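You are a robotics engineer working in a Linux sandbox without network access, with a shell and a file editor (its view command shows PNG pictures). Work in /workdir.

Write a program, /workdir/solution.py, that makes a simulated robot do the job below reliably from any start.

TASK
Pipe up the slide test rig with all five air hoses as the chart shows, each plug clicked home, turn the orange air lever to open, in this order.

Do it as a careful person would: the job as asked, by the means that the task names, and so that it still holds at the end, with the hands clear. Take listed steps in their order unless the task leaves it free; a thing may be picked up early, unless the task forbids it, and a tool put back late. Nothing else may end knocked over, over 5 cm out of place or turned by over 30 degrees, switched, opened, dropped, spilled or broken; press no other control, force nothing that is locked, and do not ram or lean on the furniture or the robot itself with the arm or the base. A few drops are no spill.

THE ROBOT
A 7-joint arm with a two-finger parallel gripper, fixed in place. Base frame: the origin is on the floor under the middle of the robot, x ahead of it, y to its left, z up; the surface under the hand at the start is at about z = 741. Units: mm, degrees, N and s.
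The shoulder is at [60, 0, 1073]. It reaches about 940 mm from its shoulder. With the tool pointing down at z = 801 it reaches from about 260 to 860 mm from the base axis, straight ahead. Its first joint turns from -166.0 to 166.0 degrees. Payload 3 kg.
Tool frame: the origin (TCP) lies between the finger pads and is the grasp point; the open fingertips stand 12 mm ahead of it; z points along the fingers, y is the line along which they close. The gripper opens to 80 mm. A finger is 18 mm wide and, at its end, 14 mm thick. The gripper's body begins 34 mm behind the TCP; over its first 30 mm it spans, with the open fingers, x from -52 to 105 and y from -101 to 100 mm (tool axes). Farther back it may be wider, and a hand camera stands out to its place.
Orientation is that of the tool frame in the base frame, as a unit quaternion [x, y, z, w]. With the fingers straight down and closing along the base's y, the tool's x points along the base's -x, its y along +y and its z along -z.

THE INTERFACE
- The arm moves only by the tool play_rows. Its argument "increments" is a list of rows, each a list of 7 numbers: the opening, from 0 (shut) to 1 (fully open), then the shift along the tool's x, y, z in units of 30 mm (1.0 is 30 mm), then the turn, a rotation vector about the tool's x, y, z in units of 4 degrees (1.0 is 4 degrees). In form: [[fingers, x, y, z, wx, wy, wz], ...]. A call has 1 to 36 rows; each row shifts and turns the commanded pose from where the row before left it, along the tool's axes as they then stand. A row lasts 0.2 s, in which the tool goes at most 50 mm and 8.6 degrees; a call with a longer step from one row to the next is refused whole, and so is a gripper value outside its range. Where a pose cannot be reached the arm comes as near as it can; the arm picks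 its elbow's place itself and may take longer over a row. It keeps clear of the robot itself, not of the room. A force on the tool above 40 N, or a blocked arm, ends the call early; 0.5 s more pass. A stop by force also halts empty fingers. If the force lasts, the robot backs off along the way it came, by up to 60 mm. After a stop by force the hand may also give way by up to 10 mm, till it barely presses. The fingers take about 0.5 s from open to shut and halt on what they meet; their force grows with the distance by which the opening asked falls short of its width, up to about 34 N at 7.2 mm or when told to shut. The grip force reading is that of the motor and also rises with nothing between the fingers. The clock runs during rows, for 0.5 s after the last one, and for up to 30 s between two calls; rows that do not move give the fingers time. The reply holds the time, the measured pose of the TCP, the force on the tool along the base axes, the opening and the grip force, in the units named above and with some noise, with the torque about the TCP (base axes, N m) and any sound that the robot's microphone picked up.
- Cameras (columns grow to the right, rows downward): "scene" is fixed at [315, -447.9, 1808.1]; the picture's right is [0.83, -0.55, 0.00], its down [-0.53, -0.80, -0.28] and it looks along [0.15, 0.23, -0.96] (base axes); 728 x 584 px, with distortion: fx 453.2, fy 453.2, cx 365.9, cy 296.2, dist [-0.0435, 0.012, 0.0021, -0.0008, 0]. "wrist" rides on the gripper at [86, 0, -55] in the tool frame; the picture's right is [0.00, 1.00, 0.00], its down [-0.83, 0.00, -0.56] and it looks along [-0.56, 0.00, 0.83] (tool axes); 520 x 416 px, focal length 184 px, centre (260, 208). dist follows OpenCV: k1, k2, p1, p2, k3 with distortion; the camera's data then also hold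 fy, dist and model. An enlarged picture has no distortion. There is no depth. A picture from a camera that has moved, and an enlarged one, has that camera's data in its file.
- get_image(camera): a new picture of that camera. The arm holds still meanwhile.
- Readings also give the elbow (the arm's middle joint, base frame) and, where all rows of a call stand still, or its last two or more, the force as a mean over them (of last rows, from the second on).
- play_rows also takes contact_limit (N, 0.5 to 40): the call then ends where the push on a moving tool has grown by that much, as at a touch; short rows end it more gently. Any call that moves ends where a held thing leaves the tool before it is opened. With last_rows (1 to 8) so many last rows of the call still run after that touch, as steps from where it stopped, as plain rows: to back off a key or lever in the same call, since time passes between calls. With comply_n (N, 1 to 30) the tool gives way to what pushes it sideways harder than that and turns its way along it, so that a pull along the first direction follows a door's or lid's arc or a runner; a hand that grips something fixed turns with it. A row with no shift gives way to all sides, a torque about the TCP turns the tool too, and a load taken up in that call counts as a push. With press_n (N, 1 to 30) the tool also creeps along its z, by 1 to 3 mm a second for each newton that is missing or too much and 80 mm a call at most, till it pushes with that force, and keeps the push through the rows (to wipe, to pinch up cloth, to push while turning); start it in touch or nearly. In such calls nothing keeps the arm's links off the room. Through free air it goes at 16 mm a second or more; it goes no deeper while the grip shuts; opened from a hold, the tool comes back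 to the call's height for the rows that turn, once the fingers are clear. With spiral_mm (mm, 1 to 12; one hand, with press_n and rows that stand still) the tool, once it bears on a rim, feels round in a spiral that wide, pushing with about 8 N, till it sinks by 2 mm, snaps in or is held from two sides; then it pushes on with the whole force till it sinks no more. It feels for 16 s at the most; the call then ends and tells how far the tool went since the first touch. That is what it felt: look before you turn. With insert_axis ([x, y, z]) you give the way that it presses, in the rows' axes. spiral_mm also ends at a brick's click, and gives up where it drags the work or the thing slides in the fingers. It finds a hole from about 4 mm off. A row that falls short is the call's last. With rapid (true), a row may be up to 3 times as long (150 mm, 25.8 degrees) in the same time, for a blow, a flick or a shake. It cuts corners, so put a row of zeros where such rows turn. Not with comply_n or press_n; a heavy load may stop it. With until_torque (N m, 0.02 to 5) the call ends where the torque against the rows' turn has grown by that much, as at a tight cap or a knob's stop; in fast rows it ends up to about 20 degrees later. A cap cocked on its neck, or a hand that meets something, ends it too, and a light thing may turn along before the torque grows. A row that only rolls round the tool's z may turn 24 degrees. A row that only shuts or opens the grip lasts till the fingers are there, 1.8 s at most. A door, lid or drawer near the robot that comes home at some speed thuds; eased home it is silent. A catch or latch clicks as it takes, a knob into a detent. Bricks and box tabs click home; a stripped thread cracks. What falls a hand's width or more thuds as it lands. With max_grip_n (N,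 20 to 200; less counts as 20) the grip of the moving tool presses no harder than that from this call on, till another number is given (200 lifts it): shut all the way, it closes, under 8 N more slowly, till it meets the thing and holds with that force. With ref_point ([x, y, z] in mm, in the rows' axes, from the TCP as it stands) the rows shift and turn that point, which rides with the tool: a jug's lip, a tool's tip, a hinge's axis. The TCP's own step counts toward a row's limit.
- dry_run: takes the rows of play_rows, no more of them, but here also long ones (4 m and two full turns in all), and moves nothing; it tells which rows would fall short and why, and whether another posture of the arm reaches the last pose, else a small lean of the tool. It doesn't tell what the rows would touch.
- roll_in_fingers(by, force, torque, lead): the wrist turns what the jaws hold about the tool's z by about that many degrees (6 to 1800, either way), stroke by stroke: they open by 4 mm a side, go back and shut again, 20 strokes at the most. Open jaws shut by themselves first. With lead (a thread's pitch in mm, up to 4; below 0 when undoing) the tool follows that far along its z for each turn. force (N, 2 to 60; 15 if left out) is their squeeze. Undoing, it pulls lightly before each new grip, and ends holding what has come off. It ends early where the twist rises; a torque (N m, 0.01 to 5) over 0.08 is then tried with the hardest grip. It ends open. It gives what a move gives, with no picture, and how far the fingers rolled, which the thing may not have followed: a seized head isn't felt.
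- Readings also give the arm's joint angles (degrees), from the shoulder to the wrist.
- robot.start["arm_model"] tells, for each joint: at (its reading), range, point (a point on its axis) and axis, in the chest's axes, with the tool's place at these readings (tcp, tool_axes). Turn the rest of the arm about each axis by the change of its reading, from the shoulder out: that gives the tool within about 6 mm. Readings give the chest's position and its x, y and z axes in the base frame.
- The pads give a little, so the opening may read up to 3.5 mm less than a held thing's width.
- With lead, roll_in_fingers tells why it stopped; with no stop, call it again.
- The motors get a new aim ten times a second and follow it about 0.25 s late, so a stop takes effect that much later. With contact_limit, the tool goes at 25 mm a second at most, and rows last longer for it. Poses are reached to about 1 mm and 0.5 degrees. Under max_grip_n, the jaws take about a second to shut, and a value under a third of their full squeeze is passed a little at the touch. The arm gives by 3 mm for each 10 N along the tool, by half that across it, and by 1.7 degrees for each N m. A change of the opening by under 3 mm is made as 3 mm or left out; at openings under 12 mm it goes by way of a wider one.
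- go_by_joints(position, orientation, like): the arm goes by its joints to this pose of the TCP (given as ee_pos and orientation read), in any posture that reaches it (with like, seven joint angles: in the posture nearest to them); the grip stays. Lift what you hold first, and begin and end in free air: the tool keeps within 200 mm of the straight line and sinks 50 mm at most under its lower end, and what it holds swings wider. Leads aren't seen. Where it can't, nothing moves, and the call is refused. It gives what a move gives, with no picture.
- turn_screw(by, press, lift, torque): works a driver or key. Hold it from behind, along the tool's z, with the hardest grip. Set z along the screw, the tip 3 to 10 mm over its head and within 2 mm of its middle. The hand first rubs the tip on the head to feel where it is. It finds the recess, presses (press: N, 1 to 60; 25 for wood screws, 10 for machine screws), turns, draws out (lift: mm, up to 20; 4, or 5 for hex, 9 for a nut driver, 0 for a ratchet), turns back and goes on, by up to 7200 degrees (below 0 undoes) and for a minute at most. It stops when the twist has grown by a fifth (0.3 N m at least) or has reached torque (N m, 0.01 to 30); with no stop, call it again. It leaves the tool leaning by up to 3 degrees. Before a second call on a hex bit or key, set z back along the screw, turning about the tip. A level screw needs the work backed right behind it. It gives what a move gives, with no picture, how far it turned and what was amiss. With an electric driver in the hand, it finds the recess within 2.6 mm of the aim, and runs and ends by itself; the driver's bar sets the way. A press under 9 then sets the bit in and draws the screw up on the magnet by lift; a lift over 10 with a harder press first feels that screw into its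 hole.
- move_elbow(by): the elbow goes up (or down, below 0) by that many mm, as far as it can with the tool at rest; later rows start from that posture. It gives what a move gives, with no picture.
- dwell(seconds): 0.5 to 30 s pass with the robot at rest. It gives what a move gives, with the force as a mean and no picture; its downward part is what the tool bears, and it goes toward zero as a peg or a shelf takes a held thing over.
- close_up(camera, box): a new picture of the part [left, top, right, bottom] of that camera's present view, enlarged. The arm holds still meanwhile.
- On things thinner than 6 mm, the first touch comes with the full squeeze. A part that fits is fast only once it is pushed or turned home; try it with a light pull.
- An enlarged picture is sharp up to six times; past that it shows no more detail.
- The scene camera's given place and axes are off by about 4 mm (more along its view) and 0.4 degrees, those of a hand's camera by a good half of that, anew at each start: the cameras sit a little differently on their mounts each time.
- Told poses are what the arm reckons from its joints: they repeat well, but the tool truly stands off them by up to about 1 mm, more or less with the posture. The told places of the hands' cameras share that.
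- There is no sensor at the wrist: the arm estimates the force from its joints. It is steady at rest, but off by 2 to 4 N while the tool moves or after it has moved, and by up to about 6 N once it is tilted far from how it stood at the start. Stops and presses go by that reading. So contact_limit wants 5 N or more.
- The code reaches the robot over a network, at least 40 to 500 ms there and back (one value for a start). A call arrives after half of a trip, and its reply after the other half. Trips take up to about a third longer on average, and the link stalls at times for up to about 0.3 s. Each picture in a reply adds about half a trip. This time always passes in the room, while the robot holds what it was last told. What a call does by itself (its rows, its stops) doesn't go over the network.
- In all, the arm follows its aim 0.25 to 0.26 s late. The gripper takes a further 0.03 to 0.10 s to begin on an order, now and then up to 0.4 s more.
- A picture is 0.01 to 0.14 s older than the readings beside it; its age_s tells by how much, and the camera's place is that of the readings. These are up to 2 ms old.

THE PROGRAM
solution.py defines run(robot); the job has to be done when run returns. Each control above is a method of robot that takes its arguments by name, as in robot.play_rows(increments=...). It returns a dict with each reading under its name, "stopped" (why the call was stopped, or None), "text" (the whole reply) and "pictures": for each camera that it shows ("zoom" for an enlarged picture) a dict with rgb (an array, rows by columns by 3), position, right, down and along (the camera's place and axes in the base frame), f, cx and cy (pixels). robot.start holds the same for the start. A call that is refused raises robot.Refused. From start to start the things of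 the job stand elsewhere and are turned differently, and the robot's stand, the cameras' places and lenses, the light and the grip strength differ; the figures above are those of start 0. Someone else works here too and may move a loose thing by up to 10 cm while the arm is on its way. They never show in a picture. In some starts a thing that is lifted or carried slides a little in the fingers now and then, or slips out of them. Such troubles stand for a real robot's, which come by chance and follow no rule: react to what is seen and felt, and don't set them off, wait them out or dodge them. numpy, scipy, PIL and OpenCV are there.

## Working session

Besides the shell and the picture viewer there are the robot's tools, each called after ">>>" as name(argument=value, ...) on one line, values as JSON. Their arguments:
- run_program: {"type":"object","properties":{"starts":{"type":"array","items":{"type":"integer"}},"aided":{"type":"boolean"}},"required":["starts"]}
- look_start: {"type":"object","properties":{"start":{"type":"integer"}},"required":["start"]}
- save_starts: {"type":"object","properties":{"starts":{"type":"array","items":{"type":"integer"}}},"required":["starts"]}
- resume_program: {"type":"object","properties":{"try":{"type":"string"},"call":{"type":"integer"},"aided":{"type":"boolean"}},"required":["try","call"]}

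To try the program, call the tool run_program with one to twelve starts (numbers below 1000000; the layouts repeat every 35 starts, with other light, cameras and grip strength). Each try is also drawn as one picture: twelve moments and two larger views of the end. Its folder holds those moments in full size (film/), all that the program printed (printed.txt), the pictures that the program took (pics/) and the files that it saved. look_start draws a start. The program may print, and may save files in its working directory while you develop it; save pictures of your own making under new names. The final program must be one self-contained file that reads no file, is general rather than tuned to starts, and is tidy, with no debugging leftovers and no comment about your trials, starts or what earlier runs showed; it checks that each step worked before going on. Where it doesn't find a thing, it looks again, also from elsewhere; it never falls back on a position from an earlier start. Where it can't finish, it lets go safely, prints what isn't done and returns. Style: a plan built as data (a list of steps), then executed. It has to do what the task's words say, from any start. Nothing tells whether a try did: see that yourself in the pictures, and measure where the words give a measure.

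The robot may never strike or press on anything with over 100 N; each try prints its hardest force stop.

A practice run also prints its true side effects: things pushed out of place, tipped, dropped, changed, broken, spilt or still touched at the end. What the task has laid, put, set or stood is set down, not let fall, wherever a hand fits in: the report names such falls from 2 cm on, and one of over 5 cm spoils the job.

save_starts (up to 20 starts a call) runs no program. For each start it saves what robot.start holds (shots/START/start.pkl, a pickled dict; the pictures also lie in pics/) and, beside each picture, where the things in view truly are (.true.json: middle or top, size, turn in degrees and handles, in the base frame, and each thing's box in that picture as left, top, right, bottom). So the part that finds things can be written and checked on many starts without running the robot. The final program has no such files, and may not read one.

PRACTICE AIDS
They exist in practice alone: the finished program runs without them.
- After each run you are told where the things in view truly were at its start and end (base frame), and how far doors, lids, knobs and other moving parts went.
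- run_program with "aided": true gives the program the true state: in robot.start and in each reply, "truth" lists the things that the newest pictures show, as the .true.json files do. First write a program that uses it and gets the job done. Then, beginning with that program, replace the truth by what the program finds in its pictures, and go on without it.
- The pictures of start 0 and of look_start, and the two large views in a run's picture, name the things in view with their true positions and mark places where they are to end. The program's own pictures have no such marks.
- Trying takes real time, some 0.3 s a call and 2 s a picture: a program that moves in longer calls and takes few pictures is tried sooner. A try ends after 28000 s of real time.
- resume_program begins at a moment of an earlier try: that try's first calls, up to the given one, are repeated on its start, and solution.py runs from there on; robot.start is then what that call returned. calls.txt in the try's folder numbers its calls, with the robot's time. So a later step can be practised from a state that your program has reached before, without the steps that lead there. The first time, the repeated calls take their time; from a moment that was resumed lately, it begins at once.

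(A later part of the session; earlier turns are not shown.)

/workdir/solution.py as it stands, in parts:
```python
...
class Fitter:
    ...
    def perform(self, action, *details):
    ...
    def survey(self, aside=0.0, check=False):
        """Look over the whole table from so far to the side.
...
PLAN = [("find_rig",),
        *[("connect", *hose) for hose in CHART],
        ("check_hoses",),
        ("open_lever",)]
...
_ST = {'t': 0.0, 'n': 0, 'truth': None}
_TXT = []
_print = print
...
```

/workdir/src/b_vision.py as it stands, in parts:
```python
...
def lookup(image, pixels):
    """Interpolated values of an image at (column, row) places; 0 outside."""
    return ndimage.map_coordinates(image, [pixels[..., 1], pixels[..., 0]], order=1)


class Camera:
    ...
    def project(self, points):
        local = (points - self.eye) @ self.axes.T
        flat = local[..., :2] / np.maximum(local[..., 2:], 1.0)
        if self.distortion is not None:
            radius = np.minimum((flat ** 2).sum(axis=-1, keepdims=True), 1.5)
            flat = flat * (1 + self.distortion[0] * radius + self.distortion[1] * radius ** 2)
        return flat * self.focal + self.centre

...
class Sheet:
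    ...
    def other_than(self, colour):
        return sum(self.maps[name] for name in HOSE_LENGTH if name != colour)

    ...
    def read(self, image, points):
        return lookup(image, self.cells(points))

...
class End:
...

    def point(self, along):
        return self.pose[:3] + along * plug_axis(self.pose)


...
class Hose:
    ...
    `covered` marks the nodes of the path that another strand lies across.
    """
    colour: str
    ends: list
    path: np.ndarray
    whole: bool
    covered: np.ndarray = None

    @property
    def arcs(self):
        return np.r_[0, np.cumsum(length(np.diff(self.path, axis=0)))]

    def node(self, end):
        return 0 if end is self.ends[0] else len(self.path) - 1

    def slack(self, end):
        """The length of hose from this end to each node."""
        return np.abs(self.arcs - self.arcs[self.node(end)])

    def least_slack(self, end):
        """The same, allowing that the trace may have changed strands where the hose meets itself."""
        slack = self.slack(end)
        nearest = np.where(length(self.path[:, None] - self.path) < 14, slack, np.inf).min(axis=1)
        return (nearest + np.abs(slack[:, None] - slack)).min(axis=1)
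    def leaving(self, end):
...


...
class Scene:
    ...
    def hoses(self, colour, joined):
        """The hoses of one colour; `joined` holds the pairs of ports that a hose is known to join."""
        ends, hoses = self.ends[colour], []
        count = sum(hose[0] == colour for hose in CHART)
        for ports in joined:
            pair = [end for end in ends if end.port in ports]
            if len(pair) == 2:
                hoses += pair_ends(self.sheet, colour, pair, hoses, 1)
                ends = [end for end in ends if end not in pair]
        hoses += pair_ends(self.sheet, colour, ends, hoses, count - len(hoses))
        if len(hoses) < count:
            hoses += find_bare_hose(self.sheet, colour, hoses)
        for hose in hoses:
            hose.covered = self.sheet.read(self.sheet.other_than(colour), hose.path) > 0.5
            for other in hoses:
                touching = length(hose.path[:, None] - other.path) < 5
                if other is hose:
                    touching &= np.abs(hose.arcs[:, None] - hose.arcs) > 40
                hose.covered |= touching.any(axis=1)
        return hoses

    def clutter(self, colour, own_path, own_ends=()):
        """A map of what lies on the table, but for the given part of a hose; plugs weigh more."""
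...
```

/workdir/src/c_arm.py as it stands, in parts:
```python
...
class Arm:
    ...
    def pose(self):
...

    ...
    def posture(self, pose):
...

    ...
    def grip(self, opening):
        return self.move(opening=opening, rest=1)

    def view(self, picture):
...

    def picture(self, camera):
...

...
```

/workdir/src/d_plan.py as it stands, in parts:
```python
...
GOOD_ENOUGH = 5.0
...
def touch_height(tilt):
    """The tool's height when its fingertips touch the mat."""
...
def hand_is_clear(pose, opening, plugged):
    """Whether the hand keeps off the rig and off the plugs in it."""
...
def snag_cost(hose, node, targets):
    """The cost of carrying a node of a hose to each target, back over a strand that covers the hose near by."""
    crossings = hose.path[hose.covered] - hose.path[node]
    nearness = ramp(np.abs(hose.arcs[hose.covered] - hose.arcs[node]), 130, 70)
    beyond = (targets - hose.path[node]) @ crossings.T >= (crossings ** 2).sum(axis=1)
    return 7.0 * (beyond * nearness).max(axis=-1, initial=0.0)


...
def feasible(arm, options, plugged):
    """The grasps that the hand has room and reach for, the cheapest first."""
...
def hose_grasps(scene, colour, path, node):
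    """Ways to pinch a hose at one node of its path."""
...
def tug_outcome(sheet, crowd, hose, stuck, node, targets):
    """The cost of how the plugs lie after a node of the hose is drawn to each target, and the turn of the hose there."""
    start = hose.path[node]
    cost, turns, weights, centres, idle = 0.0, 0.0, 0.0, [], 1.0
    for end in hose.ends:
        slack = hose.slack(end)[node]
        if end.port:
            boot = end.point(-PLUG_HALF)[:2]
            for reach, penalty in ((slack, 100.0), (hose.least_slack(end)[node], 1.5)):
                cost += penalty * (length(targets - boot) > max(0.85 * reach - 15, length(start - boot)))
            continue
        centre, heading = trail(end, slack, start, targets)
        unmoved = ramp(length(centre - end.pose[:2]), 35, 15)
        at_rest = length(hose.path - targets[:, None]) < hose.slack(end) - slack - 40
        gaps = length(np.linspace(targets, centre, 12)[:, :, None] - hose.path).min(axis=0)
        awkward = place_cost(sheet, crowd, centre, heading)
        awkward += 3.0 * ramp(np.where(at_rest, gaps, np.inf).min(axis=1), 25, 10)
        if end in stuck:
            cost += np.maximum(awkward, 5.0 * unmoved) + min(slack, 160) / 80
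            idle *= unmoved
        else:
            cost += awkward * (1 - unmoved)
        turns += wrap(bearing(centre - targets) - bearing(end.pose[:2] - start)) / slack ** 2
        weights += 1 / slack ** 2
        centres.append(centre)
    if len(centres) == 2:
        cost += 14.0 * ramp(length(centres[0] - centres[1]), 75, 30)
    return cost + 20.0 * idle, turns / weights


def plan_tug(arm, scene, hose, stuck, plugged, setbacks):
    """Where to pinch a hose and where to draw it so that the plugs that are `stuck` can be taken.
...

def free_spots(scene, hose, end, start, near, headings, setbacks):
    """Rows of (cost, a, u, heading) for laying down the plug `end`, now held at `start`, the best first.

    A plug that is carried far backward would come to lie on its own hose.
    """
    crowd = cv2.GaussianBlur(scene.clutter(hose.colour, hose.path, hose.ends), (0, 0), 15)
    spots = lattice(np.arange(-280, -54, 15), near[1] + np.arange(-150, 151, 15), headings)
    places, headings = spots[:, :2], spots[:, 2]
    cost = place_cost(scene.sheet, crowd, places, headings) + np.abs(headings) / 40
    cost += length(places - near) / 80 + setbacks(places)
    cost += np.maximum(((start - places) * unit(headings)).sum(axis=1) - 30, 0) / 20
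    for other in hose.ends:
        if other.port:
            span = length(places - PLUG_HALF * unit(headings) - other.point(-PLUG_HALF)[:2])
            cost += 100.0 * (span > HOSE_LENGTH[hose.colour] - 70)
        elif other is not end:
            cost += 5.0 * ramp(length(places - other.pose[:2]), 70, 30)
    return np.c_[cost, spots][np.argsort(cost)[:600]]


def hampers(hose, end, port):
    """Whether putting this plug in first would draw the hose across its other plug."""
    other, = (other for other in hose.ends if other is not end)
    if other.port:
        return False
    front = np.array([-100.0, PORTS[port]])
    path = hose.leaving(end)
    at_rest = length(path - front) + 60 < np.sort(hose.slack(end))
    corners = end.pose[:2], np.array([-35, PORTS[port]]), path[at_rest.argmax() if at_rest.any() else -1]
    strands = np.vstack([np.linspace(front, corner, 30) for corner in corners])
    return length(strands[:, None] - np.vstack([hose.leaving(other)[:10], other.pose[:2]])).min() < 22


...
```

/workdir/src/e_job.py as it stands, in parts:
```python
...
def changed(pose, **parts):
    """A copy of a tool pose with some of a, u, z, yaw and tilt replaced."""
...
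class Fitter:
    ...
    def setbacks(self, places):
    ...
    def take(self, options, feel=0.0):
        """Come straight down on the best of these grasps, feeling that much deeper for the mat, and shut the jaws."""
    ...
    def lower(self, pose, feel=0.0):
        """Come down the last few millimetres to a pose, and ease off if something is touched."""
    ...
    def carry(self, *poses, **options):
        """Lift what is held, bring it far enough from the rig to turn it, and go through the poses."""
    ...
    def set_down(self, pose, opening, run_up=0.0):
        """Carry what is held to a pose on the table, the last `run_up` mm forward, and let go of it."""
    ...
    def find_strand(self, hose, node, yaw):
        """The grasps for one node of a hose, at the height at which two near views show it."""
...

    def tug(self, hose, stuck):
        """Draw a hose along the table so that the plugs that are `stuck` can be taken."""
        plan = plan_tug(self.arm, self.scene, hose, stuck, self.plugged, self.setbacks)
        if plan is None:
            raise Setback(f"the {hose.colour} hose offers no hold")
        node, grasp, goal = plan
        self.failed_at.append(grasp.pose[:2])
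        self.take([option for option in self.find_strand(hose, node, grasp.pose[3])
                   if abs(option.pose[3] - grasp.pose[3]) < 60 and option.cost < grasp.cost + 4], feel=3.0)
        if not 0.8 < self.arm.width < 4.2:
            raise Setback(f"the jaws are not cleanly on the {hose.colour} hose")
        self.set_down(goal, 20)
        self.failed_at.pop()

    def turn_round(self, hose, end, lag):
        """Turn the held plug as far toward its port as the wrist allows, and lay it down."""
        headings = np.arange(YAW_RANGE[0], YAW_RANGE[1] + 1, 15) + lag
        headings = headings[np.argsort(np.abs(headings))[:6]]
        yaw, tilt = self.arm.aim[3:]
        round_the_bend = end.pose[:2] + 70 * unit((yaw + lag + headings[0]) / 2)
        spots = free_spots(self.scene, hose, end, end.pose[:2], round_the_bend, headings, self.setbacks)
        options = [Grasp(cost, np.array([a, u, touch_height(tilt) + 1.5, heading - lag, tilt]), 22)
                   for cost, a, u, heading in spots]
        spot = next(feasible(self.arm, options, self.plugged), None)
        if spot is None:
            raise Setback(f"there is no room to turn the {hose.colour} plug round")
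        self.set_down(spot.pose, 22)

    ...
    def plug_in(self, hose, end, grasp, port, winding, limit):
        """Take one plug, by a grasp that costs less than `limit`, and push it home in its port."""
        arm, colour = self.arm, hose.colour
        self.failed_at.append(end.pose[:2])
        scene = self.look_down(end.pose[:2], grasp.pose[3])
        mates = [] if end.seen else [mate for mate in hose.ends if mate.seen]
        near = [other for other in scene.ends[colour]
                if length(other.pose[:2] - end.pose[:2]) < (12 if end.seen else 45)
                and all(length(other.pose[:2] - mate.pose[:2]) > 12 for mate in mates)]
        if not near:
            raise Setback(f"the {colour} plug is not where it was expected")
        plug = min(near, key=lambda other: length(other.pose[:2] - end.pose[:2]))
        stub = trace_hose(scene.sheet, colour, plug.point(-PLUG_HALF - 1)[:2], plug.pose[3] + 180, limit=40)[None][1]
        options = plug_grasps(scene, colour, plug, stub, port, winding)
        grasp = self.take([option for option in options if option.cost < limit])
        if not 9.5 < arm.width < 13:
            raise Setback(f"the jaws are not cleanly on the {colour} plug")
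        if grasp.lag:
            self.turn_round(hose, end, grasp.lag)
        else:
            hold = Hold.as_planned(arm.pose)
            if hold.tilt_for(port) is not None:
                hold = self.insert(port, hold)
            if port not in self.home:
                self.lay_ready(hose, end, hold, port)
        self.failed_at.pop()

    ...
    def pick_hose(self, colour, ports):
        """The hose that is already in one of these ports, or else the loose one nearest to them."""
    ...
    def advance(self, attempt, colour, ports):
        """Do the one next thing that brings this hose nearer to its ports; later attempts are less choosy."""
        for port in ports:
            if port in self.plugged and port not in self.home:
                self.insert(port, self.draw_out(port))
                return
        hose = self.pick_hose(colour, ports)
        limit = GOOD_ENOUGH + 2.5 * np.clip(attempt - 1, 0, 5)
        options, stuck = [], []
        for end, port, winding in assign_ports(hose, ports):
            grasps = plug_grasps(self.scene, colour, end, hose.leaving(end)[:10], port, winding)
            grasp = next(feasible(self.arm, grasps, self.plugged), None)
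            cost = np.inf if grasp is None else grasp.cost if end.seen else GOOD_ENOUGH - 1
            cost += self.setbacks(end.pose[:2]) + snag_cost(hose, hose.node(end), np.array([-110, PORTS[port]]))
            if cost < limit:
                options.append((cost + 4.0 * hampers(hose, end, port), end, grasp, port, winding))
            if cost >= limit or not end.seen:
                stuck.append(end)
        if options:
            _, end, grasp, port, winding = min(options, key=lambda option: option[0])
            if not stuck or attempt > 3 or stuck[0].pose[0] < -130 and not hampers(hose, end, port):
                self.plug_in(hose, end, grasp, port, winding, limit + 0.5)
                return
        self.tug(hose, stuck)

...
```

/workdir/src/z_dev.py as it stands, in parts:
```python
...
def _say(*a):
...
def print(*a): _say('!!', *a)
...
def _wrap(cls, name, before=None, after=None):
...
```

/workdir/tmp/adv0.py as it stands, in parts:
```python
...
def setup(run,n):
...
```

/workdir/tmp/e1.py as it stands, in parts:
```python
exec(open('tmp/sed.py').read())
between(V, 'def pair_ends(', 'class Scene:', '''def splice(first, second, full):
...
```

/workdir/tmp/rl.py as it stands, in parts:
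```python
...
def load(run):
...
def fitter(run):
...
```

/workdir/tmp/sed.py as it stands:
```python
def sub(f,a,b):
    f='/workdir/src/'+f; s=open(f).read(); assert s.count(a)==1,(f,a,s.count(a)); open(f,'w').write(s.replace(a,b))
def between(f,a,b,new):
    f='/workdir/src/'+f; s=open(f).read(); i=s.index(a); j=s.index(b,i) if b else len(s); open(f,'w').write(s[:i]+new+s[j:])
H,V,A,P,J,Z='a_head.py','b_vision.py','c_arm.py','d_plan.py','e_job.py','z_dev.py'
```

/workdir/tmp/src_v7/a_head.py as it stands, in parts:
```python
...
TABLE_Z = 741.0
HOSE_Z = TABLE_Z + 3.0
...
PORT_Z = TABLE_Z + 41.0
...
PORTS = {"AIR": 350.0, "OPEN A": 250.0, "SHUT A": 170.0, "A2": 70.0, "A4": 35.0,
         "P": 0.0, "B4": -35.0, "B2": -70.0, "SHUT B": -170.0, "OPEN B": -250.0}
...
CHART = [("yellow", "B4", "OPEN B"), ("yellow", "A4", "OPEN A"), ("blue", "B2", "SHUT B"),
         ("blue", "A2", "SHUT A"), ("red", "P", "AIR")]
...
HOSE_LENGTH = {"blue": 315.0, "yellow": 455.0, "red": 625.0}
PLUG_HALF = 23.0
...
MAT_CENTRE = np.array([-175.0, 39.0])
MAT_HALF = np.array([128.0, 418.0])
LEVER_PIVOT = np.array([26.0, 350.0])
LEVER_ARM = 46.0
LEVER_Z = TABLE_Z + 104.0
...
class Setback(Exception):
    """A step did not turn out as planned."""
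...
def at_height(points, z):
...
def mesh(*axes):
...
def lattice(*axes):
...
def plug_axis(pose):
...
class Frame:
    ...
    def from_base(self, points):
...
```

View /workdir/tmp/m.png

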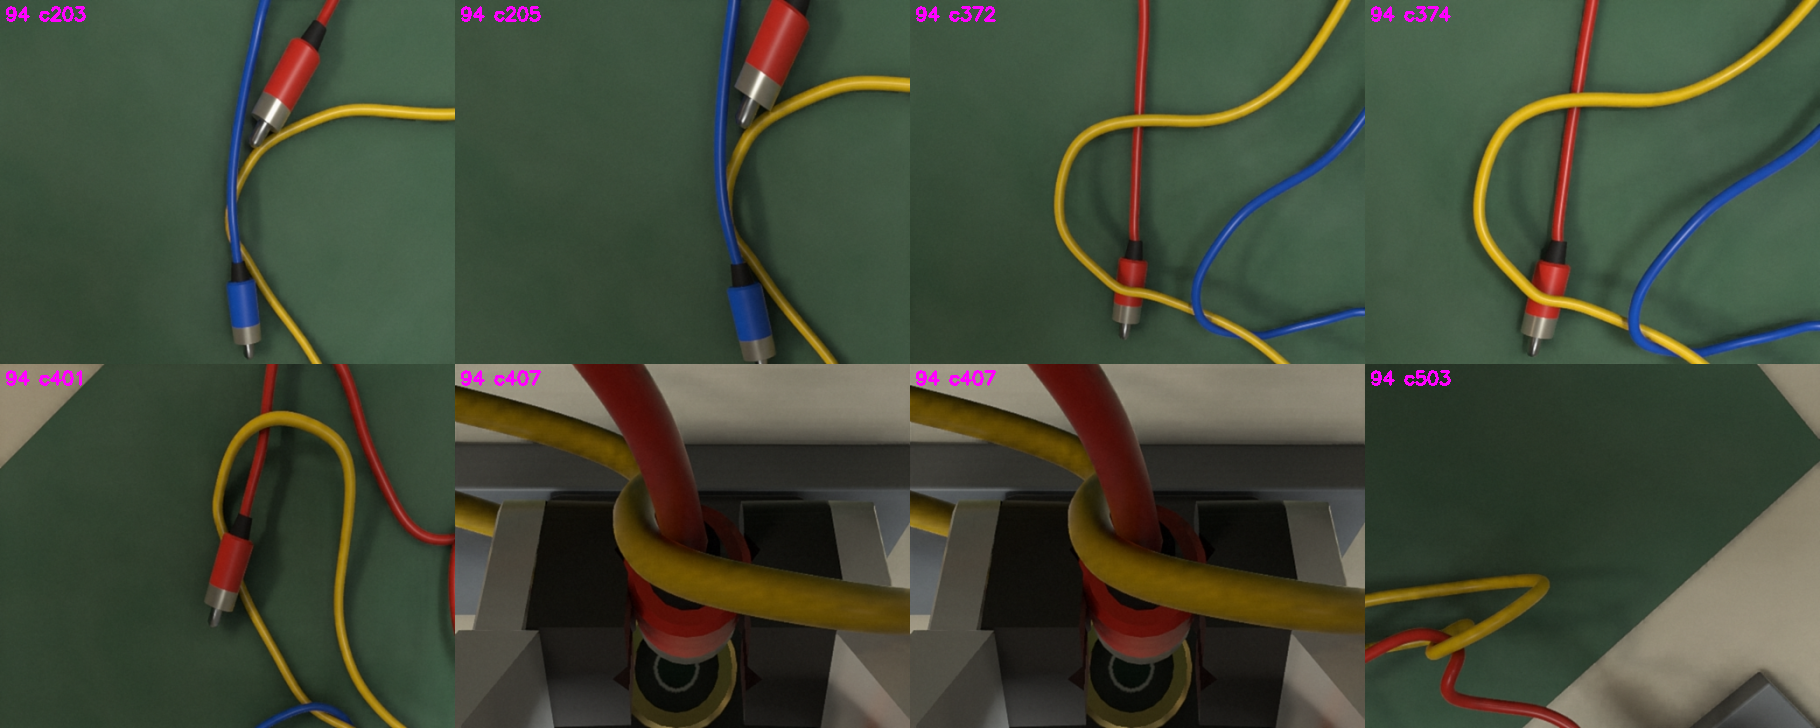

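```bash
cd /workdir && python3 - <<'E'
exec(open('tmp/adv0.py').read())
np.set_printoptions(precision=1,suppress=True,linewidth=200)
for n in (19,21):
    f=setup('040_start94',n); h=f.pick_hose('red',['P','AIR']); s=f.scene.sheet
    e=[e for e in h.ends if not e.port][0]; p=h.leaving(e)[:22]
    d=np.vstack([np.linspace(a,b,4,endpoint=False) for a,b in zip(p,p[1:])])
    print((10*s.read(s.other_than('red'),d)).round().astype(int)); print((10*s.read(s.maps['red'],d)).round().astype(int))
    c=np.round(p[8]); im=cv2.remap(s.view.picture['rgb'],s.view.project(at_height(mesh(np.arange(c[0]-70,c[0]+70,.25),np.arange(c[1]-70,c[1]+70,.25)),HOSE_Z)).astype('f4'),None,1)
    for q in p: cv2.circle(im,tuple(np.round((q-c+70)*4).astype(int)[::-1].tolist()),1,(255,255,255),-1)
    cv2.imwrite(f'tmp/x{n}.png',im[:,:,::-1])
cv2.imwrite('tmp/m.png',np.hstack([cv2.imread(f'tmp/x{n}.png') for n in (19,21)]))
E
```

```text
[0 0 0 0 0 0 0 0 0 0 0 0 0 0 0 0 0 0 0 0 0 0 0 0 0 0 0 0 0 0 0 0 0 0 0 0 0 0 2 4 5 5 4 2 0 0 0 0 0 0 0 0 0 0 0 0 0 0 0 0 0 0 0 0 0 0 0 0 0 0 0 0 0 0 0 0 0 0 0 0 0 0 0 0]
[ 9 10  9  9  9  9  9  8  8  8  8  8  8  8  9  9  9 10 10 10 10 10 10 10 10 10 10 10 10 10 10 10 10 10  9  9  8  6  2  0  0  0  1  4  7  9 10 10 10 10 10 10 10  9  9  9  9  8  8  9  9  9 10 10 10 10
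 10 10 10 10 10 10 10 10 10 10 10 10 10 10 10 10 10 10]
[ 0  0  0  0  0  0  0  0  0  0  0  0  0  0  0  0  0  0  0  0  0  0  0  0  0  0  4  8 10 10  8  5  1  0  0  0  0  0  0  0  0  0  0  0  0  0  0  0  0  0  0  0  0  0  0  0  0  0  0  0  0  0  0  0  0  0
  0  0  0  0  0  0  0  0  0  0  0  0  0  0  0  0  0  0]
[10 10 10 10 10 10 10 10 10 10 10 10 10 10 10 10 10 10 10 10 10 10 10 10 10  8  5  1  0  0  0  3  7  9 10 10 10 10 10 10 10 10 10 10 10 10 10 10 10 10 10 10 10 10 10 10 10 10 10 10 10  9  8  8  8  8
  8  8  9  9  9  9  8  8  8  9 10 10 10  9  9 10 10 10]
```

View /workdir/tmp/m.png

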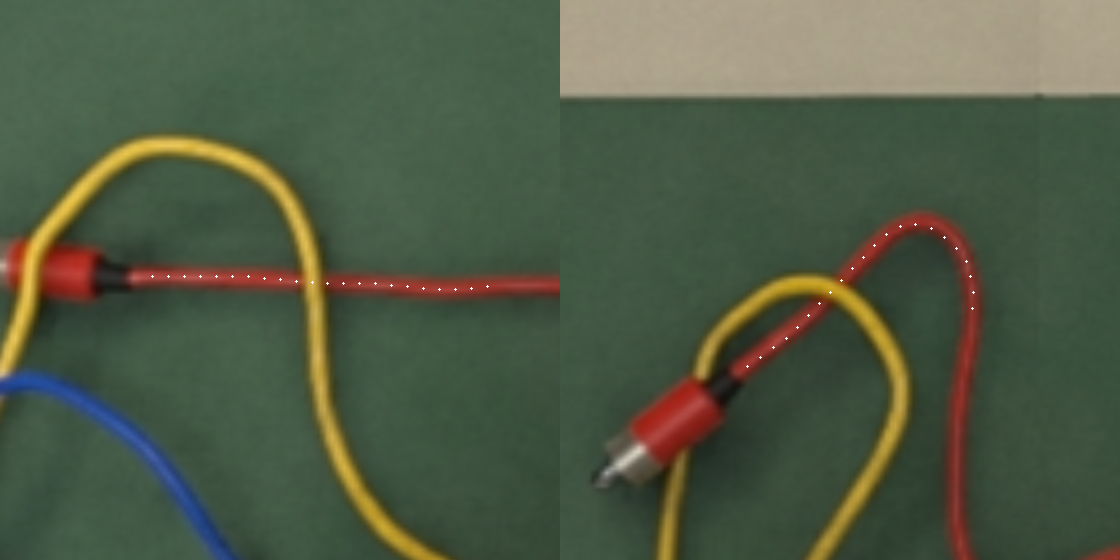

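```bash
cd /workdir && python3 - <<'E'
import glob,re,collections,numpy as np
rows=[]
for f in sorted(glob.glob('runs/0[34]*_start*/log.txt')):
    L=open(f).read().splitlines(); mode=None
    for i,l in enumerate(L):
        if 'TUG' in l: mode='t'
        if 'PLUG' in l: mode='p'
        m=re.search(r'took cost (\S+) .* open (\d+) dz (\S+) w (\S+)',l)
        if m:
            nxt=[]
            for k in L[i+1:]:
                if '] survey' in k: break
                nxt.append(k)
            rows.append((mode,float(m[1]),float(m[4]),any('pop' in k for k in nxt),any('!!' in k for k in nxt),f[5:16]))
t=[r for r in rows if r[0]=='t']
print(len(t),collections.Counter(round(r[2]*5)/5 for r in t).most_common())
print([(r[1],r[2],r[3],r[4],r[5]) for r in t if r[2]>3.0 or r[3]])
for lo,hi in ((0,1),(1,2),(2,3),(3,5),(5,99)):
    for mode in 'tp':
        s=[r for r in rows if r[0]==mode and lo<=r[1]<hi]; print(mode,lo,hi,len(s),'pops',sum(r[3] for r in s),'setb',sum(r[4] for r in s))
E
python3 - <<'E'
exec(open('/workdir/tmp/adv0.py').read())
out=[]
for d in sorted(glob.glob('/workdir/runs/0[34][039]_start*')):
    run=d.split('/')[-1]
    try: f=setup(run,0)
    except Exception as e: continue
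    v=f.scene.sheet.view; a=np.arange(-420,-305.)
    e=[]
    for u in (-300,350):
        l=np.median([lookup(v.light,v.project(at_height(np.c_[a,np.full(len(a),u+k)],TABLE_Z))) for k in range(-40,41,10)],axis=0)
        e.append(int(a[np.abs(l[2:]-l[:-2]).argmax()+1]))
    out.append((run[9:],*e))
print(out)
E
```

```text
299 [(2.8, 94), (2.4, 77), (2.6, 45), (3.2, 20), (3.0, 16), (2.2, 13), (2.0, 8), (3.6, 6), (1.6, 5), (0.0, 5), (3.8, 3), (3.4, 3), (4.0, 1), (1.2, 1), (1.8, 1), (1.4, 1)]
[(0.4, 3.1, False, False, '031_start23'), (0.0, 3.2, False, False, '032_start18'), (2.4, 3.8, True, False, '032_start18'), (5.6, 3.5, False, False, '032_start18'), (0.6, 3.2, False, True, '032_start18'), (2.5, 3.3, False, False, '032_start19'), (9.6, 3.8, False, False, '032_start27'), (0.2, 3.5, False, False, '032_start27'), (2.8, 3.4, False, False, '032_start29'), (7.7, 3.2, False, False, '032_start29'), (15.7, 4.0, True, False, '032_start29'), (6.2, 3.6, False, False, '033_start17'), (1.2, 3.1, False, False, '033_start19'), (0.0, 3.1, False, False, '033_start26'), (4.9, 3.2, False, True, '033_start28'), (0.5, 3.1, False, False, '034_start11'), (0.1, 3.1, False, False, '034_start11'), (2.4, 3.6, False, False, '034_start30'), (0.4, 3.3, False, True, '034_start30'), (2.4, 3.6, False, False, '034_start4/'), (0.3, 3.3, False, False, '034_start7/'), (1.9, 3.4, False, False, '039_start35'), (7.7, 3.3, False, False, '039_start45'), (0.7, 3.2, False, False, '039_start59'), (0.7, 2.6, True, False, '039_start59'), (1.5, 3.8, False, False, '039_start59'), (0.2, 3.4, False, False, '039_start61'), (0.4, 3.1, False, False, '039_start61'), (11.0, 3.2, False, False, '040_start65'), (0.0, 2.8, True, False, '040_start65'), (0.1, 2.8, True, False, '040_start69'), (0.2, 3.1, False, False, '040_start94'),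 (3.3, 3.3, True, False, '040_start94'), (1.4, 3.2, False, False, '040_start94'), (0.4, 2.8, True, False, '040_start94'), (4.4, 2.9, True, False, '040_start94'), (17.6, 3.5, True, False, '040_start94'), (2.5, 3.1, False, False, '040_start96')]
t 0 1 206 pops 4 setb 20
p 0 1 568 pops 1 setb 10
t 1 2 40 pops 0 setb 5
p 1 2 63 pops 2 setb 2
t 2 3 27 pops 1 setb 2
p 2 3 44 pops 0 setb 2
t 3 5 7 pops 2 setb 3
p 3 5 43 pops 1 setb 2
t 5 99 19 pops 2 setb 4
p 5 99 14 pops 0 setb 2
[('13', -396, -398), ('15', -405, -400), ('17', -400, -392), ('18', -398, -401), ('19', -400, -405), ('20', -403, -404), ('21', -405, -411), ('26', -401, -398), ('28', -401, -402), ('29', -401, -401), ('7', -410, -407), ('8', -408, -406), ('35', -404, -398), ('37', -396, -400), ('38', -405, -398), ('40', -395, -400), ('41', -406, -401), ('45', -407, -407), ('49', -403, -401), ('55', -403, -404), ('57', -400, -400), ('59', -404, -401), ('60', -400, -399), ('61', -396, -399), ('63', -400, -396), ('65', -402, -399), ('66', -394, -397), ('69', -403, -405), ('70', -401, -396), ('71', -400, -402), ('77', -400, -397), ('87', -395, -398), ('88', -395, -402), ('89', -402, -401), ('94', -401, -405), ('96', -402, -400)]
```

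```bash
cd /workdir && python3 - <<'E'
exec(open('/workdir/tmp/adv0.py').read())
out=[]
for d in sorted(glob.glob('/workdir/runs/0[34][039]_start*')):
    run=d.split('/')[-1]
    try: f=setup(run,0)
    except Exception as e: continue
    v=f.scene.sheet.view; a=np.arange(-385,-310.)
    e=[]
    for u in (-300,350):
        l=np.median([lookup(v.light,v.project(at_height(np.c_[a,np.full(len(a),u+k)],TABLE_Z))) for k in range(-40,41,10)],axis=0)
        e.append(int(a[np.abs(l[2:]-l[:-2]).argmax()+1]))
    sh=f.arm.frame.from_base([60,0,1073])
    out.append((run[9:],*e,int(sh[0]),int(sh[1])))
print(out)
E
```

```text
[('13', -345, -343, -666, 67), ('15', -345, -343, -617, 167), ('17', -344, -342, -717, 68), ('18', -342, -342, -616, 117), ('19', -344, -344, -550, 209), ('20', -343, -344, -666, 217), ('21', -344, -343, -567, 202), ('26', -342, -343, -716, 167), ('28', -343, -343, -716, 167), ('29', -344, -342, -716, 117), ('7', -343, -343, -666, 67), ('8', -343, -343, -716, 167), ('35', -343, -343, -549, 310), ('37', -344, -343, -716, 116), ('38', -344, -342, -616, 117), ('40', -343, -343, -667, 216), ('41', -343, -343, -550, 210), ('45', -343, -342, -548, 209), ('49', -344, -343, -616, 217), ('55', -341, -343, -666, 217), ('57', -343, -344, -617, 67), ('59', -345, -342, -617, 167), ('60', -342, -343, -717, 116), ('61', -344, -343, -717, 167), ('63', -343, -344, -717, 166), ('65', -343, -344, -618, 167), ('66', -341, -343, -715, 167), ('69', -345, -345, -667, 217), ('70', -343, -343, -550, 310), ('71', -345, -344, -548, 259), ('77', -343, -343, -666, 68), ('87', -343, -344, -717, 67), ('88', -344, -343, -617, 117), ('89', -343, -343, -549, 209), ('94', -343, -344, -617, 167), ('96', -343, -343, -717, 167)]
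```

```bash
cd /workdir && cp -r src tmp/src_v8 && python3 - <<'E'
exec(open('tmp/sed.py').read())
sub(H,'''MAT_HALF = np.array([128.0, 418.0])
''','''MAT_HALF = np.array([128.0, 418.0])
TABLE_EDGE = -343.0
''')
sub(V,'''    def point(self, along):
        return self.pose[:3] + along * plug_axis(self.pose)
''','''    @property
    def hangs(self):
        """Whether the hose is lost from sight at the table's edge."""
        return not self.seen and self.point(-PLUG_HALF)[0] < TABLE_EDGE + 10

    def point(self, along):
        return self.pose[:3] + along * plug_axis(self.pose)
''')
sub(V,'''    def node(self, end):
''','''    def mate(self, end):
        return self.ends[end is self.ends[0]]

    def node(self, end):
''')
sub(V,'''            hose.covered = self.sheet.read(self.sheet.other_than(colour), hose.path) > 0.5
''','''            hose.covered = self.sheet.read(foreign, hose.path) > 0.3
''')
sub(V,'''        for hose in hoses:
            hose.covered =''','''        foreign = cv2.dilate(self.sheet.other_than(colour) - 2 * self.sheet.maps[colour], np.ones((3, 3)))
        for hose in hoses:
            hose.covered =''')
sub(P,'''    return 7.0 * (beyond''','''    return 11.0 * (beyond''')
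sub(P,'''    other, = (other for other in hose.ends if other is not end)
    if other.port:''','''    other = hose.mate(end)
    if other.port:''')
sub(P,'''def free_spots(''','''def plan_haul(arm, scene, hose, end, plugged, setbacks):
    """Where to pinch a hose whose plug hangs over the table's edge, how high to lift it and where to lay it down.

    Gives the node of the hose's path, the grasp and the tool's poses at the top and at the end, or None.
    """
    path, mate = hose.path, hose.mate(end)
    crowd = cv2.GaussianBlur(scene.clutter(hose.colour, path, hose.ends), (0, 0), 25)
    plans = []
    for node in range(3, len(path) - 3):
        grasp = next(feasible(arm, hose_grasps(scene, hose.colour, path, node), plugged), None)
        if grasp is None or path[node, 0] < TABLE_EDGE + 18 or hose.slack(end)[node] > 150:
            continue
        slack = hose.slack(mate)[node]
        loose = HOSE_LENGTH[hose.colour] - slack
        reach = 0.9 * slack - 15 if mate.port else 450.0
        foot = np.array([-60, PORTS[mate.port]]) if mate.port else np.array([-130, path[node, 1]])
        height = min(np.sqrt(max(loose ** 2 - (foot[0] + 210) ** 2, 90 ** 2)), PORT_Z - TABLE_Z + reach)
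        top = np.r_[foot, TABLE_Z + height, grasp.pose[3], 0]
        for goal in lattice([-120, -160], foot[1] + min(0.8 * reach, 0.7 * loose + 40) * np.array([-1, 1])):
            cost = grasp.cost + setbacks(path[node]) + hose.slack(end)[node] / 15
            cost += 20.0 * scene.sheet.read(crowd, goal[None])[0] + max(abs(goal[1] - 40) - 400, 0) / 20
            plans.append((cost, node, grasp, top, np.r_[goal, touch_height(0) + 6, grasp.pose[3], 0]))
    for _, node, grasp, *poses in sorted(plans, key=lambda plan: plan[0]):
        if all(hand_is_clear(pose, 20, plugged) and arm.posture(pose) is not None for pose in poses):
            return node, grasp, *poses
    return None


def free_spots(''')
between(J,'''    def tug(self, hose, stuck):''','''    def turn_round(''','''    def pinch(self, hose, node, grasp):
        """Take a hose at one node of its path, much as planned, after a near look."""
        self.failed_at.append(grasp.pose[:2])
        limit = grasp.cost + 4 + 2 * self.troubles
        self.take([option for option in self.find_strand(hose, node, grasp.pose[3])
                   if abs(option.pose[3] - grasp.pose[3]) < 60 and option.cost < limit], feel=3.0)
        if not 0.8 < self.arm.width < 4.2:
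            raise Setback(f"the jaws are not cleanly on the {hose.colour} hose")

    def tug(self, hose, stuck):
        """Draw a hose along the table so that the plugs that are `stuck` can be taken."""
        plan = plan_tug(self.arm, self.scene, hose, stuck, self.plugged, self.setbacks)
        if plan is None:
            raise Setback(f"the {hose.colour} hose offers no hold")
        node, grasp, goal = plan
        self.pinch(hose, node, grasp)
        self.set_down(goal, 20)
        self.failed_at.pop()

    def haul_in(self, hose, end):
        """Lift a hose till the plug that hangs over the table's edge is back on the table."""
        plan = plan_haul(self.arm, self.scene, hose, end, self.plugged, self.setbacks)
        if plan is None:
            raise Setback(f"the {hose.colour} hose offers no hold at the table's edge")
        node, grasp, top, goal = plan
        self.pinch(hose, node, grasp)
        self.carry(top, changed(goal, z=(top[2] + 2 * goal[2]) / 3), changed(goal, z=goal[2] + 14))
        self.lower(goal)
        self.arm.grip(20)
        self.failed_at.pop()

''')
sub(J,'''        limit = GOOD_ENOUGH + 2.5''','''        for end in hose.ends:
            if end.hangs:
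                self.haul_in(hose, end)
                return
        limit = GOOD_ENOUGH + 2.5''')
sub(J,'''        mates = [] if end.seen else [mate for mate in hose.ends if mate.seen]
''','''        mates = [] if end.seen else [mate for mate in hose.ends if mate.seen]
''')
E
cat >> src/z_dev.py <<'E'
_wrap(Fitter, 'haul_in', before=lambda self, h, e: _say('HAUL', h.colour, e.pose[[0, 1, 3]]))
E
tmp/mk.sh; cat tmp/sn2.py; python3 - <<'E'
exec(open('/workdir/tmp/adv0.py').read())
np.set_printoptions(precision=0,suppress=True)
import time
for run,n,k in [('040_start69',1,0),('040_start69',2,0),('040_start69',5,0),('040_start65',24,4),('040_start65',27,4),('040_start65',67,4)]:
    f=setup(run,n); colour,*ports=CHART[k]; h=f.pick_hose(colour,ports); t=time.time()
    for e in h.ends:
        if e.hangs:
            p=plan_haul(f.arm,f.scene,h,e,f.plugged,f.setbacks); print(run,n,round(h.arcs[-1]),p and (p[1].pose,p[2],p[3]),round(time.time()-t,1))
E
```

```text
1782 solution.py
def snippet(f):
    f.home={'OPEN A','A4','B4','OPEN B','B2','SHUT B'}; f.joined=[{'OPEN A','A4'},{'B4','OPEN B'},{'B2','SHUT B'}]
    _ST['echo']=False
    for step in PLAN[4:]: f.perform(*step)
    for l in _TXT:
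        if '!!' in l or 'TIP' in l or 'heard' in l or 'PLUG' in l: _print(l[:100])
040_start69 1 208 (array([-275., -353.,  754.,   32.,    0.]), array([-130., -353., 1062.,   32.,    0.]), array([-160.,  -81.,  760.,   32.,    0.])) 0.4
040_start69 2 152 (array([-322., -205.,  754.,  -10.,    0.]), array([-130., -205., 1058.,  -10.,    0.]), array([-160.,   64.,  760.,  -10.,    0.])) 0.3
040_start69 5 324 (array([-321., -232.,  754.,   -5.,    0.]), array([ -60., -250.,  831.,   -5.,    0.]), array([-160., -101.,  760.,   -5.,    0.])) 1.0
040_start65 24 328 (array([-324.,  394.,  754.,   -8.,    0.]), array([ -60.,  350., 1029.,   -8.,    0.]), array([-160.,  146.,  760.,   -8.,    0.])) 0.8
040_start65 27 336 (array([-321.,  304.,  754.,    3.,    0.]), array([ -60.,  350., 1020.,    3.,    0.]), array([-160.,  140.,  760.,    3.,    0.])) 0.7
040_start65 67 336 (array([-312.,   65.,  754.,  -32.,    0.]), array([ -60.,    0., 1033.,  -32.,    0.]), array([-160., -201.,  760.,  -32.,    0.])) 1.0
```

```bash
cd /workdir && python3 - <<'E'
exec(open('tmp/sed.py').read())
sub(P,'''** 2, 90 ** 2))''','''** 2, 130 ** 2))''')
E
cat > tmp/sn3.py <<'E'
def snippet(f):
    _ST['echo']=False
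    f.survey(); f.home={p for p,q in f.plugged.items() if q[0]>-15.5}; f.joined=[set(ps) for _,*ps in CHART if set(ps)<=f.home]; f.scene=None
    for step in PLAN[1:STOP]:
        if not f.perform(*step): break
    for l in _TXT[:60]:
        if any(k in l for k in ('!!','TIP','heard','PLUG','TUG','HAUL','stopped')) and 'changed by' not in l: _print(l[:100])
STOP=2
E
python3 tmp/res.py tmp/sn3.py 040_start69 040_start65; sed -i 's/^STOP=2/STOP=2/' solution.py
```

```text
(no output)
```

>>> resume_program(try="040_start69", call=33, aided=true)

```text
start 69: the program ran to its end; ended at 146 s after 64 calls; force stops 0; side effects: none; picture: runs/041_start69/film.png
truly, at the start (base frame, mm): red air hose middle [402.0, 185.0, 744.0]; red hose plug middle [534.0, 65.0, 748.0], turned -125.0 degrees; red hose plug middle [559.0, 101.0, 748.0], turned -125.0 degrees; yellow air hose middle [452.0, 324.0, 744.0]; yellow hose plug middle [559.0, 236.0, 748.0], turned -120.0 degrees; yellow hose plug middle [581.0, 274.0, 748.0], turned -120.0 degrees; blue air hose middle [415.0, 467.0, 745.0]; blue hose plug middle [490.0, 395.0, 748.0], turned -122.0 degrees; blue hose plug middle [513.0, 433.0, 747.0], turned -123.0 degrees; yellow air hose middle [687.0, 112.0, 744.0]; yellow hose plug middle [632.0, 200.0, 748.0], turned 69.0 degrees; yellow hose plug middle [648.0, 241.0, 748.0], turned 69.0 degrees; blue air hose middle [790.0, 106.0, 744.0]; blue hose plug middle [690.0, 131.0, 749.0], turned 64.0 degrees; blue hose plug middle [709.0, 170.0, 748.0], turned 64.0 degrees; orange air lever middle [483.0, 558.0, 836.0], turned to 0.0 degrees (shut 0.0, open 90.0)
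truly, at the end (base frame, mm): red air hose middle [402.0, 185.0, 744.0]; red hose plug middle [534.0, 65.0, 748.0], turned -125.0 degrees; red hose plug middle [559.0, 101.0, 748.0], turned -125.0 degrees; yellow air hose middle [452.0, 324.0, 744.0]; yellow hose plug middle [559.0, 236.0, 748.0], turned -120.0 degrees; yellow hose plug middle [581.0, 274.0, 748.0], turned -120.0 degrees; blue air hose middle [415.0, 467.0, 745.0]; blue hose plug middle [490.0, 395.0, 748.0], turned -122.0 degrees; blue hose plug middle [513.0, 433.0, 747.0], turned -123.0 degrees; yellow air hose middle [702.0, 115.0, 761.0]; yellow hose plug middle [853.0, 132.0, 783.0], turned -44.0 degrees; yellow hose plug middle [701.0, 284.0, 782.0], turned -45.0 degrees; blue air hose middle [794.0, 105.0, 745.0]; blue hose plug middle [693.0, 120.0, 749.0], turned 71.0 degrees; blue hose plug middle [709.0, 170.0, 749.0], turned 64.0 degrees; orange air lever middle [483.0, 558.0, 836.0], turned to 0.0 degrees (shut 0.0, open 90.0)
truly, parts that move: orange air lever turns from 0 (shut) to 90 (open) degrees: 0 at the start, 0 to 0 on the way, 0 at the end
[55s c6] HAUL yellow [-361.4 -410.4 -146.9]
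[73s c16] !! connect yellow B4 OPEN B: the arm did not arrive (None)
[88s c28] PLUG yellow B4 [-174.4 -338.    81.2] cost 0.6 [-174.8 -340.7  757.1   66.2   12. ] lag 0 
[118s c46] PLUG yellow OPEN B [-212.1 -265.8  101.6] cost 0.0 [-210.6 -272.6  757.1  101.6   12. ] l
PAIRS [('blue', '?', '?'), ('blue', '?', '?'), ('red', '?', '?'), ('yellow', '?', '?'), ('yellow', 'B4', 'OPEN B')] [145s c64] survey 4 b:(-84 194 -76),(-135 -147 117),(-88 -123 109),(-41 203 -77) y:B4(-13),OPEN B(-13),(-148 33 -75),(-106 44 -74) r:(-287 -71 -80),(- | surveys 5 tugs 0 setbacks 0 pops 0 lay 0 hang 0 stray 0
```

>>> resume_program(try="040_start69", call=109, aided=true)

```text
start 69: the program ran to its end; ended at 272 s after 78 calls; force stops 0; side effects: none; picture: runs/042_start69/film.png
truly, at the start (base frame, mm): red air hose middle [402.0, 185.0, 744.0]; red hose plug middle [534.0, 65.0, 748.0], turned -125.0 degrees; red hose plug middle [559.0, 101.0, 748.0], turned -125.0 degrees; yellow air hose middle [452.0, 324.0, 744.0]; yellow hose plug middle [559.0, 236.0, 748.0], turned -120.0 degrees; yellow hose plug middle [581.0, 274.0, 748.0], turned -120.0 degrees; blue air hose middle [415.0, 467.0, 745.0]; blue hose plug middle [490.0, 395.0, 748.0], turned -122.0 degrees; blue hose plug middle [513.0, 433.0, 747.0], turned -123.0 degrees; yellow air hose middle [687.0, 112.0, 744.0]; yellow hose plug middle [632.0, 200.0, 748.0], turned 69.0 degrees; yellow hose plug middle [648.0, 241.0, 748.0], turned 69.0 degrees; blue air hose middle [790.0, 106.0, 744.0]; blue hose plug middle [690.0, 131.0, 749.0], turned 64.0 degrees; blue hose plug middle [709.0, 170.0, 748.0], turned 64.0 degrees; orange air lever middle [483.0, 558.0, 836.0], turned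 to 0.0 degrees (shut 0.0, open 90.0)
truly, at the end (base frame, mm): red air hose middle [402.0, 185.0, 744.0]; red hose plug middle [534.0, 65.0, 748.0], turned -125.0 degrees; red hose plug middle [559.0, 101.0, 748.0], turned -125.0 degrees; yellow air hose middle [452.0, 324.0, 744.0]; yellow hose plug middle [559.0, 236.0, 748.0], turned -120.0 degrees; yellow hose plug middle [581.0, 274.0, 748.0], turned -120.0 degrees; blue air hose middle [415.0, 467.0, 745.0]; blue hose plug middle [490.0, 395.0, 748.0], turned -122.0 degrees; blue hose plug middle [513.0, 433.0, 747.0], turned -123.0 degrees; yellow air hose middle [725.0, 148.0, 773.0]; yellow hose plug middle [701.0, 284.0, 783.0], turned 140.0 degrees; yellow hose plug middle [853.0, 132.0, 782.0], turned 131.0 degrees; blue air hose middle [792.0, 100.0, 745.0]; blue hose plug middle [686.0, 97.0, 749.0], turned 73.0 degrees; blue hose plug middle [709.0, 170.0, 749.0], turned 64.0 degrees; orange air lever middle [483.0, 558.0, 836.0], turned to 0.0 degrees (shut 0.0, open 90.0)
truly, parts that move: orange air lever turns from 0 (shut) to 90 (open) degrees: 0 at the start, 0 to 0 on the way, 0 at the end
solution.py:314: RuntimeWarning: invalid value encountered in arccos
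  grazing = np.degrees(np.arccos(6.5 / aside))
[165s c6] HAUL yellow [-367.2 -223.9  168.3]
[192s c26] PLUG yellow B4 [-220.2 -258.5 -151.8] cost 2.4 [-214.  -255.2  755.5   28.2    0. ] lag 1
[218s c41] PLUG yellow B4 [-265.1 -204.8   81.2] cost 0.0 [-266.1 -211.7  757.1   81.2   12. ] lag 0
[235s c49] !! no sight
[247s c60] PLUG yellow B4 [-87.1 -36.2 -18.1] cost 0.0 [-93.8 -34.  757.1 -18.1  12. ] lag 0 wind -1
PAIRS [('blue', '?', '?'), ('red', '?', '?'), ('yellow', '?', '?')] [272s c78] survey 5 b:(-84 194 -76),(-157 -158 119),(-42 203 -77),(-88 -122 109) y:B4(-13),OPEN B(-13),(-106 44 -74),(-148 33 -75) r:(-287 -71 -79),(- | surveys 6 tugs 0 setbacks 0 pops 0 lay 1 hang 0 stray 0
```

```bash
cd /workdir && python3 - <<'E'
exec(open('/workdir/tmp/rl.py').read())
np.set_printoptions(precision=1,suppress=True,linewidth=200)
f,_,_=fitter('040_start69')
for run in ('041_start69','042_start69'):
  start,log=pickle.load(open(f'runs/{run}/log.pkl','rb'))
  for i in range(13,20):
    n,kw,r=log[i]
    if 'ee_pos' in r:
        print(i+1,n,len(kw.get('increments',[])),f.arm.frame.from_base(r['ee_pos']),np.array(r['contact_force'])@f.arm.frame.axes,r['grip_width'],r['time'],r['stopped'], r['text'][:60] if 'short' in r['text'] else '')
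print([l for l in pickle.load(open(f'runs/041_start69/log.pkl','rb'))[1][15][2]['text'].splitlines()][:12])
E
```

```text
14 play_rows 1 [-275.  -353.   754.8] [ 0.1 -0.1  2. ] 16.8 68.0 None 
15 play_rows 1 [-275.1 -353.   755.2] [0.4 1.1 1. ] 2.5 69.0 None 
16 play_rows 29 [-135.1 -353.6 1052.9] [ 0.6 -0.1  0.7] 2.5 72.6 None time: 72.6
ee_pos: [840.6, -26.5, 1053.1]
orientation: [-0.6
17 play_rows 27 [-275.5 -353.1  768.1] [-1.1 -0.3  1.7] 2.5 78.8 None 
18 play_rows 6 [-274.9 -353.5  767.4] [0.3 0.7 1.8] 2.5 79.9 stopped in row 2: the force on the tool changed by as much as was asked; the commanded pose now lies on the row's line, as far along as the tool got 
19 play_rows 1 [-274.9 -353.5  767.7] [-0.8 -0.4  1.3] 2.5 80.8 None 
20 play_rows 1 [-274.9 -353.5  767.6] [0.1 0.1 1.2] 22.5 81.8 None 
14 play_rows 1 [-318.  -228.8  755.2] [0.7 0.1 1.2] 16.5 177.6 None 
15 play_rows 1 [-318.  -228.8  755.2] [0.7 0.6 0.9] 2.5 178.6 None 
16 play_rows 21 [-159.7 -100.6  774.3] [2.2 0.4 2. ] 2.5 183.4 None 
17 play_rows 7 [-159.6 -102.   760.1] [ 0.1 -1.3  2. ] 2.5 185.5 None 
18 play_rows 1 [-159.6 -102.   760.3] [-0.  -1.1  1.9] 20.5 186.6 None 
19 play_rows 2 [-160.4 -101.6  793.8] [ 0.3  0.6 -1. ] 20.5 187.6 None 
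['time: 72.6', 'ee_pos: [840.6, -26.5, 1053.1]', 'orientation: [-0.611, 0.792, 0.002, -0.003]', 'contact_force: [0.5, 0.4, 0.7]', 'moment: [-0.14, 0.13, 0.06]', 'grip_width: 2.5', 'grip_force: 37.4', 'joint angles: [0.3, 59.2, -7.5, 28.9, 6.4, 92.5, -78.6]', 'elbow: [373.0, -8.9, 1163.9]', 'out of reach, approached as far as the arm can: row 14 (row 14: the arm is stretched; short by 11.0 mm and 0.0 degrees)', "joints allow a turn about the tool's z of: [200.0, -130.0]", 'chest position: [-0.1, -0.1, 1072.9]']
```

```bash
cd /workdir && sed -i 's/^STOP=2/STOP=6/' solution.py
```

```text
(no output)
```

>>> resume_program(try="040_start65", call=400, aided=true)

```text
start 65: the program ran to its end; ended at 743 s after 59 calls; force stops 0; side effects: none; picture: runs/043_start65/film.png
truly, at the start (base frame, mm): red air hose middle [385.0, 108.0, 743.0]; red hose plug middle [511.0, -17.0, 747.0], turned -127.0 degrees; red hose plug middle [539.0, 19.0, 748.0], turned -127.0 degrees; yellow air hose middle [325.0, 432.0, 745.0]; yellow hose plug middle [372.0, 304.0, 748.0], turned -152.0 degrees; yellow hose plug middle [410.0, 323.0, 748.0], turned -153.0 degrees; blue air hose middle [312.0, 511.0, 745.0]; blue hose plug middle [365.0, 423.0, 749.0], turned -134.0 degrees; blue hose plug middle [398.0, 453.0, 748.0], turned -136.0 degrees; yellow air hose middle [613.0, 168.0, 744.0]; yellow hose plug middle [548.0, 258.0, 748.0], turned 65.0 degrees; yellow hose plug middle [567.0, 298.0, 748.0], turned 65.0 degrees; blue air hose middle [755.0, 99.0, 744.0]; blue hose plug middle [654.0, 117.0, 748.0], turned 68.0 degrees; blue hose plug middle [670.0, 158.0, 748.0], turned 68.0 degrees; orange air lever middle [412.0, 558.0, 836.0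], turned to 0.0 degrees (shut 0.0, open 90.0)
truly, at the end (base frame, mm): red air hose middle [417.0, 344.0, 762.0]; red hose plug middle [606.0, 309.0, 782.0], turned 133.0 degrees; red hose plug middle [358.0, 556.0, 782.0], turned -45.0 degrees; yellow air hose middle [404.0, 378.0, 756.0]; yellow hose plug middle [581.0, 334.0, 781.0], turned -46.0 degrees; yellow hose plug middle [429.0, 486.0, 782.0], turned -45.0 degrees; blue air hose middle [442.0, 355.0, 770.0]; blue hose plug middle [556.0, 358.0, 782.0], turned -45.0 degrees; blue hose plug middle [486.0, 429.0, 782.0], turned -45.0 degrees; yellow air hose middle [649.0, 162.0, 758.0]; yellow hose plug middle [631.0, 284.0, 782.0], turned -45.0 degrees; yellow hose plug middle [782.0, 132.0, 781.0], turned -44.0 degrees; blue air hose middle [616.0, 168.0, 766.0]; blue hose plug middle [655.0, 259.0, 782.0], turned -45.0 degrees; blue hose plug middle [726.0, 189.0, 782.0], turned -45.0 degrees; orange air lever middle [412.0, 558.0, 836.0], turned to 0.0 degrees (shut 0.0, open 90.0)
truly, parts that move: orange air lever turns from 0 (shut) to 90 (open) degrees: 0 at the start, 0 to 0 on the way, 0 at the end
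[649s c6] HAUL red [-366.   368.8 -140.3]
[678s c24] PLUG red P [-277.   359.2 -180. ] cost 3.5 [-268.2  359.2  755.5  -15.     0. ] lag -180 
[711s c40] PLUG red P [-273.3  288.8  -20.8] cost 0.0 [-279.8  291.3  757.1  -20.8   12. ] lag 0 win
PAIRS OK [742s c59] survey 4 b:SHUT A(-13),A2(-13),B2(-13),SHUT B(-13) y:OPEN A(-13),A4(-13),B4(-13),OPEN B(-13) r:AIR(-13),P(-13) | surveys 5 tugs 0 setbacks -1 pops 0 lay 0 hang 0 stray 0
```

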